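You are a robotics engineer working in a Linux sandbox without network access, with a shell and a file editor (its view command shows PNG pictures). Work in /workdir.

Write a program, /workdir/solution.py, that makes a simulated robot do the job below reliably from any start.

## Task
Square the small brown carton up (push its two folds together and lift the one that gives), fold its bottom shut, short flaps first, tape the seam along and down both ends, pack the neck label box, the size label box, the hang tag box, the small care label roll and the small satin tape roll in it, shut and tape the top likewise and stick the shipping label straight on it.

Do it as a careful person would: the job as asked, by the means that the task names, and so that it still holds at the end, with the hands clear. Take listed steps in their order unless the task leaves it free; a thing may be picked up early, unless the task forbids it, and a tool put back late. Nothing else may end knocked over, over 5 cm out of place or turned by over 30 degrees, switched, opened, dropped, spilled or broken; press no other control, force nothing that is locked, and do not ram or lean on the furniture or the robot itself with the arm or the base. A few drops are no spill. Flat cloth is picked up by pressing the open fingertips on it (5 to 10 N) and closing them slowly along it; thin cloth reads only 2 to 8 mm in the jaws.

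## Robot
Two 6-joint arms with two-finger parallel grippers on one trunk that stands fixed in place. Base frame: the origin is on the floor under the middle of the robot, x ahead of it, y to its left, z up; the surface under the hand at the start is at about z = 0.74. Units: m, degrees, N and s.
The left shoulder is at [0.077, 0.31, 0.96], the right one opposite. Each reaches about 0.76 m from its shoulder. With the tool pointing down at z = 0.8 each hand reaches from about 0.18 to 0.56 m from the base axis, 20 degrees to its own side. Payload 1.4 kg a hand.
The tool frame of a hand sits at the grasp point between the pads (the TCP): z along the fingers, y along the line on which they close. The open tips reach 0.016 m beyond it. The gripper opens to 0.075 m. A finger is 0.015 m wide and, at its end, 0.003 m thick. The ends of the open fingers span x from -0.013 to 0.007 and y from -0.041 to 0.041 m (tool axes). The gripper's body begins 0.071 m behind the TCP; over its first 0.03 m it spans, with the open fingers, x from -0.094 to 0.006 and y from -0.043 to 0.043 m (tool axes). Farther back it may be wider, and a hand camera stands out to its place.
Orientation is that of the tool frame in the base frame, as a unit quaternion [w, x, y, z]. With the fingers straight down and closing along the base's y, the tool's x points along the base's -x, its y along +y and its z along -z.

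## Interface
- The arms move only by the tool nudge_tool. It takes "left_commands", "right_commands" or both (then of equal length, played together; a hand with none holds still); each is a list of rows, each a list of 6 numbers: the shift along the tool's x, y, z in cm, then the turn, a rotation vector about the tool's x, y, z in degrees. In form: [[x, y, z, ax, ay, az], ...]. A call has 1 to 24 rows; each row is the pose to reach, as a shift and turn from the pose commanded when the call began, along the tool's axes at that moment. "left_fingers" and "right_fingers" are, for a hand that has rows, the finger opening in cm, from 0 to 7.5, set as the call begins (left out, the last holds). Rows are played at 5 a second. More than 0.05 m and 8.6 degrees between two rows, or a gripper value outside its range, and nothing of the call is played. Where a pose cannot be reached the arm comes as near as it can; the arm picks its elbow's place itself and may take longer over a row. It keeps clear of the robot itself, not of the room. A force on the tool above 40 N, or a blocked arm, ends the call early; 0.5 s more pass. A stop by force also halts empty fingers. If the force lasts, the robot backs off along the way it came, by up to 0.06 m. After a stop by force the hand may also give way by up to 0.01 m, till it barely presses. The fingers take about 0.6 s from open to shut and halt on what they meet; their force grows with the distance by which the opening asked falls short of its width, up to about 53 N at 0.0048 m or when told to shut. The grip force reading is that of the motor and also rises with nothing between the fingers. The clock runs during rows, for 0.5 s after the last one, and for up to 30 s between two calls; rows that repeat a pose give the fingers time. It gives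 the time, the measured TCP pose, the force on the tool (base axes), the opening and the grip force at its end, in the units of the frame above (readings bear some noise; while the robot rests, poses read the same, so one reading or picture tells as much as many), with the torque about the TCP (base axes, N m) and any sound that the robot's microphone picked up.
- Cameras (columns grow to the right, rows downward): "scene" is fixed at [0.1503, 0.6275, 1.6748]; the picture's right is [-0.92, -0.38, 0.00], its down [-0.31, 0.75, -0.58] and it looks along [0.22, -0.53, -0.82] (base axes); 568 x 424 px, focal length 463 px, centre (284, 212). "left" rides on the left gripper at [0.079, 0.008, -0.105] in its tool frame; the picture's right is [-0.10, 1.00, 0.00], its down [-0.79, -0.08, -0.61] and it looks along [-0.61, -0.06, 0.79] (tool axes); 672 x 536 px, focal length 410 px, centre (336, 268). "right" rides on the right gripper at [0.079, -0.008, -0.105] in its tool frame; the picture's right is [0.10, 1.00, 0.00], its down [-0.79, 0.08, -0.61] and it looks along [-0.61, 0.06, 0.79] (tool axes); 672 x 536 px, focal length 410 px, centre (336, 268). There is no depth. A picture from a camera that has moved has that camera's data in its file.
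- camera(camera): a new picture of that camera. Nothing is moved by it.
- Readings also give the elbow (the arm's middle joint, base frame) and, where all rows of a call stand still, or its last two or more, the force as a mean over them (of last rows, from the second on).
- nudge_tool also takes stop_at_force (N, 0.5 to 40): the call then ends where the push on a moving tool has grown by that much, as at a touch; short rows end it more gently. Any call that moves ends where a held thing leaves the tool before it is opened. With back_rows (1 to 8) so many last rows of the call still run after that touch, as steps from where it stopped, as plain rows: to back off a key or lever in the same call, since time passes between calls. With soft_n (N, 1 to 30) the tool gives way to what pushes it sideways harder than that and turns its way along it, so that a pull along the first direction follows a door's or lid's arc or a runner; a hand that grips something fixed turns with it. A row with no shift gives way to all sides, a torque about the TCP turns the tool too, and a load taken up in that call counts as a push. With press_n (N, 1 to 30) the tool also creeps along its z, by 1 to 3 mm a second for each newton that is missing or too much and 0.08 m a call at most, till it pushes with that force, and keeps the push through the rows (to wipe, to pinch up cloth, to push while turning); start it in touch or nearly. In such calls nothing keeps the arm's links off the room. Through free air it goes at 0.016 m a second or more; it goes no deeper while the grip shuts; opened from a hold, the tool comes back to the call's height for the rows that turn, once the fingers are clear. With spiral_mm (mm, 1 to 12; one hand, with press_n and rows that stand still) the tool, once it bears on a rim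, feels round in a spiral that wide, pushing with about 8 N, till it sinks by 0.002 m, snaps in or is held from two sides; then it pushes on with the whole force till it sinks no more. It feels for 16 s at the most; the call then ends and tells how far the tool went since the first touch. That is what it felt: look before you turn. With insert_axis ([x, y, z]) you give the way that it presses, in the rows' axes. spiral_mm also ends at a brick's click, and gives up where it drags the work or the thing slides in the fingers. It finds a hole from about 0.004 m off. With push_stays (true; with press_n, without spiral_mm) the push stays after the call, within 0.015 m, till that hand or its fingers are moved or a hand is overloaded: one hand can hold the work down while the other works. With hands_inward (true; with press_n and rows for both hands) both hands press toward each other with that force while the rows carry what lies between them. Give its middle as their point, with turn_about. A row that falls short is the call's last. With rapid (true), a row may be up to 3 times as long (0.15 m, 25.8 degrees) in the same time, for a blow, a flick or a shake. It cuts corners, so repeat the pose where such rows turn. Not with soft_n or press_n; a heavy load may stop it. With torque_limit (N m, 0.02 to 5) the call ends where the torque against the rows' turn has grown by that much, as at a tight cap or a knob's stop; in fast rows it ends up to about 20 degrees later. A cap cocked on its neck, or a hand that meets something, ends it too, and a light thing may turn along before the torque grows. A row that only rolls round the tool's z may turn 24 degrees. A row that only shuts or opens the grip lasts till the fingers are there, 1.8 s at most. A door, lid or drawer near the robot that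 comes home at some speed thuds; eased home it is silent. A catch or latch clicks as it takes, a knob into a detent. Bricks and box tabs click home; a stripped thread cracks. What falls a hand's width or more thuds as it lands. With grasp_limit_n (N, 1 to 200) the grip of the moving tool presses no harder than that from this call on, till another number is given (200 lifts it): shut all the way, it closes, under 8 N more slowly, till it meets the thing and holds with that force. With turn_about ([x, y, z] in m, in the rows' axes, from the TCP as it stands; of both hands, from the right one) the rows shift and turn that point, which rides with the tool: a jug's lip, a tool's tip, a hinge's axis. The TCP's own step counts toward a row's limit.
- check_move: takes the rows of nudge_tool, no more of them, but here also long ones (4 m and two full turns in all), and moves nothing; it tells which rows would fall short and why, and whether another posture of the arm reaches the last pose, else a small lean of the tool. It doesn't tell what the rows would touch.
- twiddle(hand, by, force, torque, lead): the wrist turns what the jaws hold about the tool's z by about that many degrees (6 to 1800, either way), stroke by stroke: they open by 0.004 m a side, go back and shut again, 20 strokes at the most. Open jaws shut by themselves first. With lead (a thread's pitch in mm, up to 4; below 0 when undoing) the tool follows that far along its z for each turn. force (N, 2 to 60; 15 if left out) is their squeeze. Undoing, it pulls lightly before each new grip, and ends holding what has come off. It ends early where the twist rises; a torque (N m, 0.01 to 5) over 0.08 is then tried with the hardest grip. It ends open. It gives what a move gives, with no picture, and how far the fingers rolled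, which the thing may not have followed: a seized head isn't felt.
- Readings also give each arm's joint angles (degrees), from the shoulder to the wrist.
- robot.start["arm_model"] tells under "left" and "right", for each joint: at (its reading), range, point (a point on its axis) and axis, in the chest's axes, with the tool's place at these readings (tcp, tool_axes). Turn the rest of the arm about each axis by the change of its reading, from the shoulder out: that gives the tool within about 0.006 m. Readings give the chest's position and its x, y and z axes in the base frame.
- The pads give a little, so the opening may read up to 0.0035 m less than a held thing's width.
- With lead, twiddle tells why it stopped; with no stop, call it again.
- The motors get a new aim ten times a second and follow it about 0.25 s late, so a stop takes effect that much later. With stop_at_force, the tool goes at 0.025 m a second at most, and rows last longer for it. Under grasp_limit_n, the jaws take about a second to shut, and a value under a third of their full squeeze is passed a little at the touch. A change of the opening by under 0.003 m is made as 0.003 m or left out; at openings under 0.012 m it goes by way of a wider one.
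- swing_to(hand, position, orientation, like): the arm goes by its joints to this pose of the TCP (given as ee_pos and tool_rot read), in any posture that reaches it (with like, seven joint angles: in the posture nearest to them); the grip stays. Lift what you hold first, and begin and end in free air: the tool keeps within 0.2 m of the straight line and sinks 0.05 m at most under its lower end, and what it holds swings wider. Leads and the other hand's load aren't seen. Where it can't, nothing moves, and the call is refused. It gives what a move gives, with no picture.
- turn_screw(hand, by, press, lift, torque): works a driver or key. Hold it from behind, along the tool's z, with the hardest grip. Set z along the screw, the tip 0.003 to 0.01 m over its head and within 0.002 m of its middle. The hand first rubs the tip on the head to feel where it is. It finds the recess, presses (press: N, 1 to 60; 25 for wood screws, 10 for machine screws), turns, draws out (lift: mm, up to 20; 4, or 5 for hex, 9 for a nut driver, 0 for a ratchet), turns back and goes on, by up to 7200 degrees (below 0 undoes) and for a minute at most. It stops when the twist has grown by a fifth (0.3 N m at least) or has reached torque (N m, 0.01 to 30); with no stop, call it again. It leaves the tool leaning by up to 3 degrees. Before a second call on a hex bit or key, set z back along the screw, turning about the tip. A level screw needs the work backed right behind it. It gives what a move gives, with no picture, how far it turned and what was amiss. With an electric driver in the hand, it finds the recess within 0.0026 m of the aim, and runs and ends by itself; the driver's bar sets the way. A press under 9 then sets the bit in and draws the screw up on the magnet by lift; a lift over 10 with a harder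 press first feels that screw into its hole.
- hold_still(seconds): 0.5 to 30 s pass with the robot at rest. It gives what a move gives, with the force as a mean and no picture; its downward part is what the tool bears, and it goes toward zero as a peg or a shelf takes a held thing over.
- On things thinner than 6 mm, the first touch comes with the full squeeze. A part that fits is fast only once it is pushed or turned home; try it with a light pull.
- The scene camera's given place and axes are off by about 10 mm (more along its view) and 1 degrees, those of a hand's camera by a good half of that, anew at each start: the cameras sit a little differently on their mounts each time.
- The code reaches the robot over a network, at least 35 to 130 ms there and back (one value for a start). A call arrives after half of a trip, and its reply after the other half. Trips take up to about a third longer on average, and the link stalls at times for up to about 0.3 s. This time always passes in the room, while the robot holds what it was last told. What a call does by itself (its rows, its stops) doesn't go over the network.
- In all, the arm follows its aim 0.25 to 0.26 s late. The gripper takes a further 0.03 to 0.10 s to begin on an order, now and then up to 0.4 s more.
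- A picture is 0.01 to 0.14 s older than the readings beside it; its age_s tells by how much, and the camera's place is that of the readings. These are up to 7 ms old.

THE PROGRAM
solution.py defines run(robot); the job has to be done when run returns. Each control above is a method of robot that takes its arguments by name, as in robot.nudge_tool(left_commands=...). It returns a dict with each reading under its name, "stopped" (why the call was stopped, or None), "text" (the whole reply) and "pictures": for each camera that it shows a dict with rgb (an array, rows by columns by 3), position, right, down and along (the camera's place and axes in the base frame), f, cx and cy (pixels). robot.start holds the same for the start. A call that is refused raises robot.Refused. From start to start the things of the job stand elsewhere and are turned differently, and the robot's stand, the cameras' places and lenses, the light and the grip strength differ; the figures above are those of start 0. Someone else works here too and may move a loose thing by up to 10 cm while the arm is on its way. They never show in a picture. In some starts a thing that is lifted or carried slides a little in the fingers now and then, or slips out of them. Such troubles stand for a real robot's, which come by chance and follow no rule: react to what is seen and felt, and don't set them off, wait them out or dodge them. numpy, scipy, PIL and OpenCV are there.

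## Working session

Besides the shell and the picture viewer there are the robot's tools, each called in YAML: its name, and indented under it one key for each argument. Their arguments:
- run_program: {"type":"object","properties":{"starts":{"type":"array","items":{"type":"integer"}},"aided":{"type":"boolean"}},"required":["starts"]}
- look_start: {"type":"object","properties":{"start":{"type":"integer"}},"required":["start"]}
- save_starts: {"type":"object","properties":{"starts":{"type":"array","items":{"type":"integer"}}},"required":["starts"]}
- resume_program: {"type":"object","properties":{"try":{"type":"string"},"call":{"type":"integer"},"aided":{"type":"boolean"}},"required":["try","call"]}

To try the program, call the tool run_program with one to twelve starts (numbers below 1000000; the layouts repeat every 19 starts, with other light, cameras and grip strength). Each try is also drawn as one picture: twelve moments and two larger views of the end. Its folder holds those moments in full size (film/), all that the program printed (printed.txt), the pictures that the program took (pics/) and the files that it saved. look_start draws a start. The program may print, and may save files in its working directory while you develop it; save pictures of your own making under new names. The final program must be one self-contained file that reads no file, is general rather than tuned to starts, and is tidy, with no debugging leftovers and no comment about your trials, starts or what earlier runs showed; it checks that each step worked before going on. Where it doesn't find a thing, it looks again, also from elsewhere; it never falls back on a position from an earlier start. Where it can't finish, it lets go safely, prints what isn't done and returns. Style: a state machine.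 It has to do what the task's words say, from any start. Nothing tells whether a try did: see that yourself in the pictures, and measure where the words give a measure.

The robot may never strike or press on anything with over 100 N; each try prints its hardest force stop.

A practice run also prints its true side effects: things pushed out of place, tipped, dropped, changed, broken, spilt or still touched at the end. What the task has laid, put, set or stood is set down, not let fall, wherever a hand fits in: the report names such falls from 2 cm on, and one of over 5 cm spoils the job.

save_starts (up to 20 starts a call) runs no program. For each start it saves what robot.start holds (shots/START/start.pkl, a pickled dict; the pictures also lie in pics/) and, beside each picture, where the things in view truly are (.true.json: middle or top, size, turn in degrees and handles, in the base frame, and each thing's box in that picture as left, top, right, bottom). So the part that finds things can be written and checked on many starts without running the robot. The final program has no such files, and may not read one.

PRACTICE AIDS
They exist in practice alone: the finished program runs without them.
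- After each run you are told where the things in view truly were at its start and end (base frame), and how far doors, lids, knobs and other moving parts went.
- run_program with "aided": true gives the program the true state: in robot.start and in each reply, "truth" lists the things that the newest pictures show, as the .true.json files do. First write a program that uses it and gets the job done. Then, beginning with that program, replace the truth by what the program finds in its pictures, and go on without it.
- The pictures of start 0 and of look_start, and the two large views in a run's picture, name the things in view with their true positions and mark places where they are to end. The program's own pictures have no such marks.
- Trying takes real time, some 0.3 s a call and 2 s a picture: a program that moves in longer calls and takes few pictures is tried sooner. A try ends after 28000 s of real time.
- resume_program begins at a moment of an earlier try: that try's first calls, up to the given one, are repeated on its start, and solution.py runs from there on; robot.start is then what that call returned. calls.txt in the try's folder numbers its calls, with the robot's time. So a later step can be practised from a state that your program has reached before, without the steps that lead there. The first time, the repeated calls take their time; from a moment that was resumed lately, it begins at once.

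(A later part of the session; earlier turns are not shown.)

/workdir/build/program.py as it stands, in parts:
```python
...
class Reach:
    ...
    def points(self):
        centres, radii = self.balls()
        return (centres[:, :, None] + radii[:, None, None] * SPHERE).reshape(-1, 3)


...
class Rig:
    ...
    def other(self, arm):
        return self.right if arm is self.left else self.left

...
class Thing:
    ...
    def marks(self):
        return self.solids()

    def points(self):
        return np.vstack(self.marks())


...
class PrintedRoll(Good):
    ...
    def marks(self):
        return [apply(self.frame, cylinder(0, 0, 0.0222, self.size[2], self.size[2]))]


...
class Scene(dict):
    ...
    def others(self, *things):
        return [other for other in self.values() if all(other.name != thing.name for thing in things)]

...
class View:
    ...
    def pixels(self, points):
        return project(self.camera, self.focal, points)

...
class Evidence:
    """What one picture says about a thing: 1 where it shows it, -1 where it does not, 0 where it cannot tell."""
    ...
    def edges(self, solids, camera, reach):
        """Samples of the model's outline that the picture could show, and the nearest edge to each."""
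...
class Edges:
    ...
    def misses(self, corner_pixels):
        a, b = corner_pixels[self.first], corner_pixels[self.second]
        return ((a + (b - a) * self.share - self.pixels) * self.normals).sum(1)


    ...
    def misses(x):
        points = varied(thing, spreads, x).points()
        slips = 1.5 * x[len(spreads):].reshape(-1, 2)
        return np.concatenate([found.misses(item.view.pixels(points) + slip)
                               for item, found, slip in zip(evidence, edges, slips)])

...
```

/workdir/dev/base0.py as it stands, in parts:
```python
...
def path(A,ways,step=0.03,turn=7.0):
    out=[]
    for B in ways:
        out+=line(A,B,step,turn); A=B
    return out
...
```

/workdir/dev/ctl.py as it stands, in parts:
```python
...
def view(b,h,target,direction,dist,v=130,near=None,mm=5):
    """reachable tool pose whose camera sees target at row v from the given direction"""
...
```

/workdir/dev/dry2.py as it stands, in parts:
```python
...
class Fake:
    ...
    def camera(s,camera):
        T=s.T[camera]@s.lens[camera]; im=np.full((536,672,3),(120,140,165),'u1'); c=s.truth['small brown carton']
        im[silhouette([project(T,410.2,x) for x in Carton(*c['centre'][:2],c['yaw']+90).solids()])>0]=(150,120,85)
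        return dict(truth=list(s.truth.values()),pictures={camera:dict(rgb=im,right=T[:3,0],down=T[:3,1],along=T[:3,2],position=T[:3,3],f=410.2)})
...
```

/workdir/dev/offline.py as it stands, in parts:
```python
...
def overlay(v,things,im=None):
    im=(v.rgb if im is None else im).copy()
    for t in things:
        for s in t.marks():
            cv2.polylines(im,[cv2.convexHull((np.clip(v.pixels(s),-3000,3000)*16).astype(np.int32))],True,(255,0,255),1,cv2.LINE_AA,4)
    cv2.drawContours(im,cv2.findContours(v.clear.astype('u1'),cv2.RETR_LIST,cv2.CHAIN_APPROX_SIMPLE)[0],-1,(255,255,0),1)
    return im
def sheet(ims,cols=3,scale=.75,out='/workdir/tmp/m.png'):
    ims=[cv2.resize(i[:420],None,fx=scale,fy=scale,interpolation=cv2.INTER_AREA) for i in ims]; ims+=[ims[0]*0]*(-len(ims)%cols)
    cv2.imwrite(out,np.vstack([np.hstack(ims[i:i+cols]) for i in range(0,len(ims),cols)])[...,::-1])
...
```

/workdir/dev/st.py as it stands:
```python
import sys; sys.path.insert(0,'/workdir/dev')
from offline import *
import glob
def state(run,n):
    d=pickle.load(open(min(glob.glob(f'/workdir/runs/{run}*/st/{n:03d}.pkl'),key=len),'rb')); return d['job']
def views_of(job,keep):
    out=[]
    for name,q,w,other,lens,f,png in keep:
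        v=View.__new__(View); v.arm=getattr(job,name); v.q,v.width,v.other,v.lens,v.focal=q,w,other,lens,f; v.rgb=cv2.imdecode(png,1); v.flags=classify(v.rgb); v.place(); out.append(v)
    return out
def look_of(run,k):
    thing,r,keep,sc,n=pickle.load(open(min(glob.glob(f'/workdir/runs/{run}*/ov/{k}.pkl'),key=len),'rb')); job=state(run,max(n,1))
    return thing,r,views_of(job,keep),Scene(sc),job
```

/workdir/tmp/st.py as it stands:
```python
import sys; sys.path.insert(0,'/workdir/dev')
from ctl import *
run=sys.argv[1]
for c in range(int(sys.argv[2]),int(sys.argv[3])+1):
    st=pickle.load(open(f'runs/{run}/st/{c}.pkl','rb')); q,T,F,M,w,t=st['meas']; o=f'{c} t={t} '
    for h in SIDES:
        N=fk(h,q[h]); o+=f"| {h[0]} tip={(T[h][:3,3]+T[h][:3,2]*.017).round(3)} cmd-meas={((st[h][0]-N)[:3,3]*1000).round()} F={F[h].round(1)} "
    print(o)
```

View /workdir/tmp/m.png

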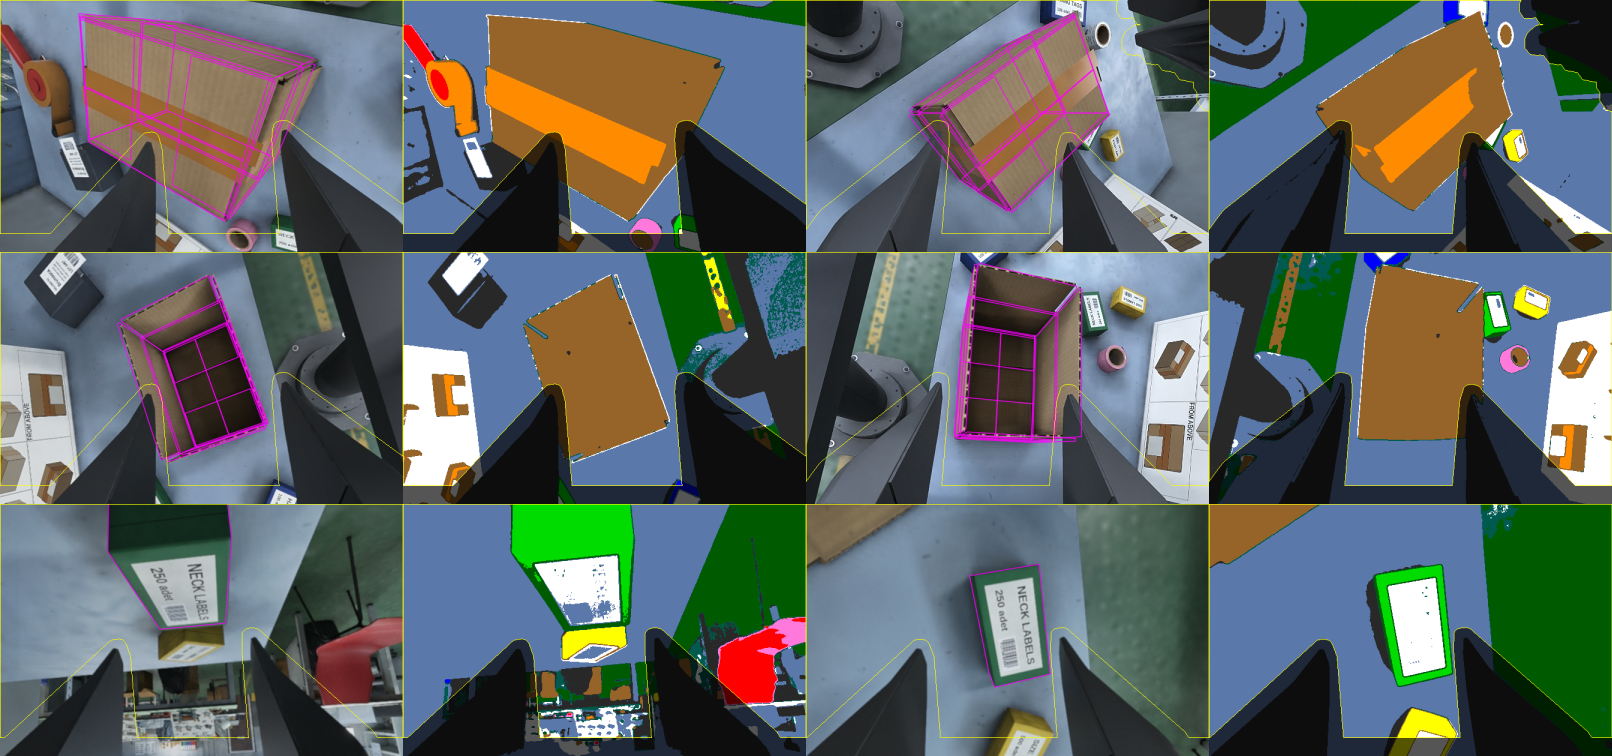

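```bash
cd /workdir; cat > tmp/t6.py <<'E'
import sys; sys.path.insert(0,'/workdir/dev')
from st import *
ims=[]
for k in (10,12):
    thing,r,views,sc,job=look_of('072_start1',k); v=views[0]; t=r[0]
    def matters(other, view):
        nearer = math.dist(other.at(0, 0, 0), view.camera[:3, 3]) < math.dist(thing.at(0, 0, 0), view.camera[:3, 3])
        return nearer or (other.colour | other.other_colours) & thing.colour
    e=Evidence(v,thing,[o for o in sc.others(thing) if matters(o,v)]); E=e.edges(t.marks(),v.camera,5)
    m=E.misses(v.pixels(t.points())); print(len(m),E.testable,m.round(0))
    im=overlay(v,[t]); im[e.score==0]//=2; 
    im2=np.dstack([(e.score+1).astype('u1')*120]*3)
    for p in E.pixels: cv2.circle(im,tuple(np.rint(p).astype(int)),1,(255,255,0),-1)
    ims+=[im,overlay(v,[t],im2)]
ims+=[cv2.imread('runs/072_start9/ov/0.jpg')[:,:672,::-1],cv2.imread('runs/072_start9/ov/0.jpg')[:,672:,::-1]]
sheet(ims,2,.9)
E
python tmp/t6.py
```

```text
53 91 [ 0.  0.  0.  0. -0.  0.  0. -0.  0. -0. -0. -0. -0. -0. -0. -0. -0. -0.  1. -0.  1.  0.  4.  6.  2.  2.  1. -0. -0. -0. -0. -0. -0. -0. -0. -0.  0.  0.  0.  0.  0.  1.  1. -0. -0. -0. -0. -0. -0. -0.  0. -0.  0.]
98 99 [ 1.  0. -0.  0.  0.  0. -0. -0.  0.  0.  0.  0.  0.  0.  0.  1.  1.  1.  1.  2.  3.  4.  4.  5.  5.  5.  3.  3.  3.  5.  5.  5.  5.  5.  4.  4.  5.  5.  5.  5.  5.  3.  5.  5.  5.  5.  5.  6. -0. -0. -0. -0. -0. -0.
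 -0. -0. -0. -0. -0. -0. -0. -0. -0. -1. -1. -1.  1.  0. -0. -0. -0. -0. -0. -0.  0. -0. -0. -0. -0.  0.  0. -0. -0. -0.  0. -0.  0.  0.  0.  0.  0.  0.  0.  0.  0.  0.  0.  0.]
```

View /workdir/tmp/m.png

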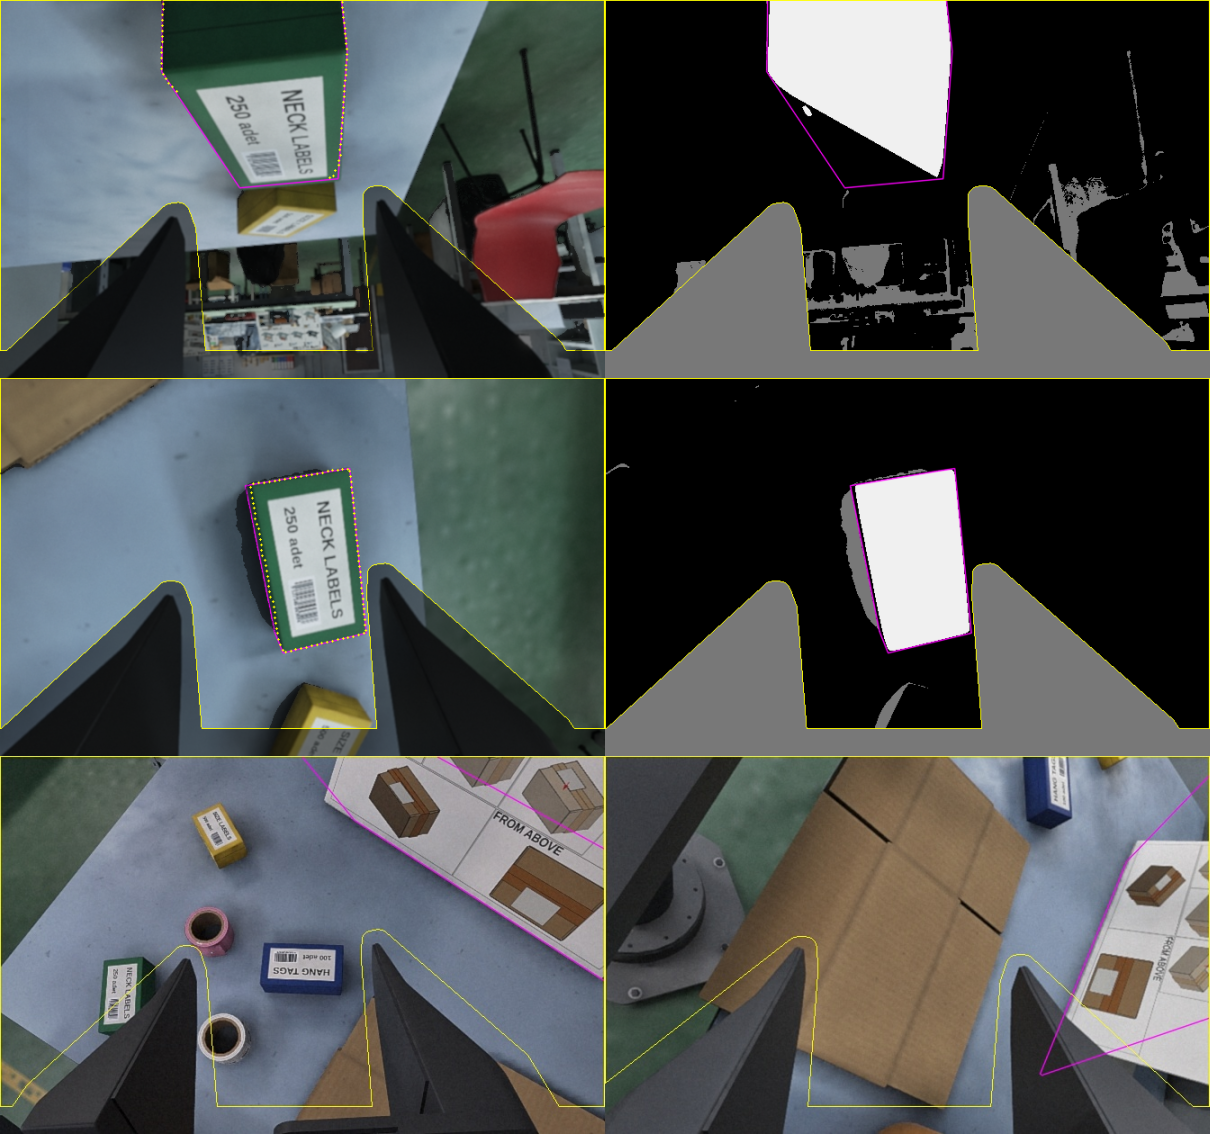

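```bash
cd /workdir; ls; wc -l src/*.py
```

```text
build
dev
pics
runs
shots
solution.py
src
start0
tmp
   162 src/a_geometry.py
   188 src/b_arm.py
   149 src/c_planning.py
   134 src/d_rig.py
   223 src/e_models.py
   150 src/f_vision.py
   237 src/g_fitting.py
   227 src/h_eyes.py
   268 src/i_handling.py
   252 src/j_layout.py
   538 src/k_job.py
  2528 total
```

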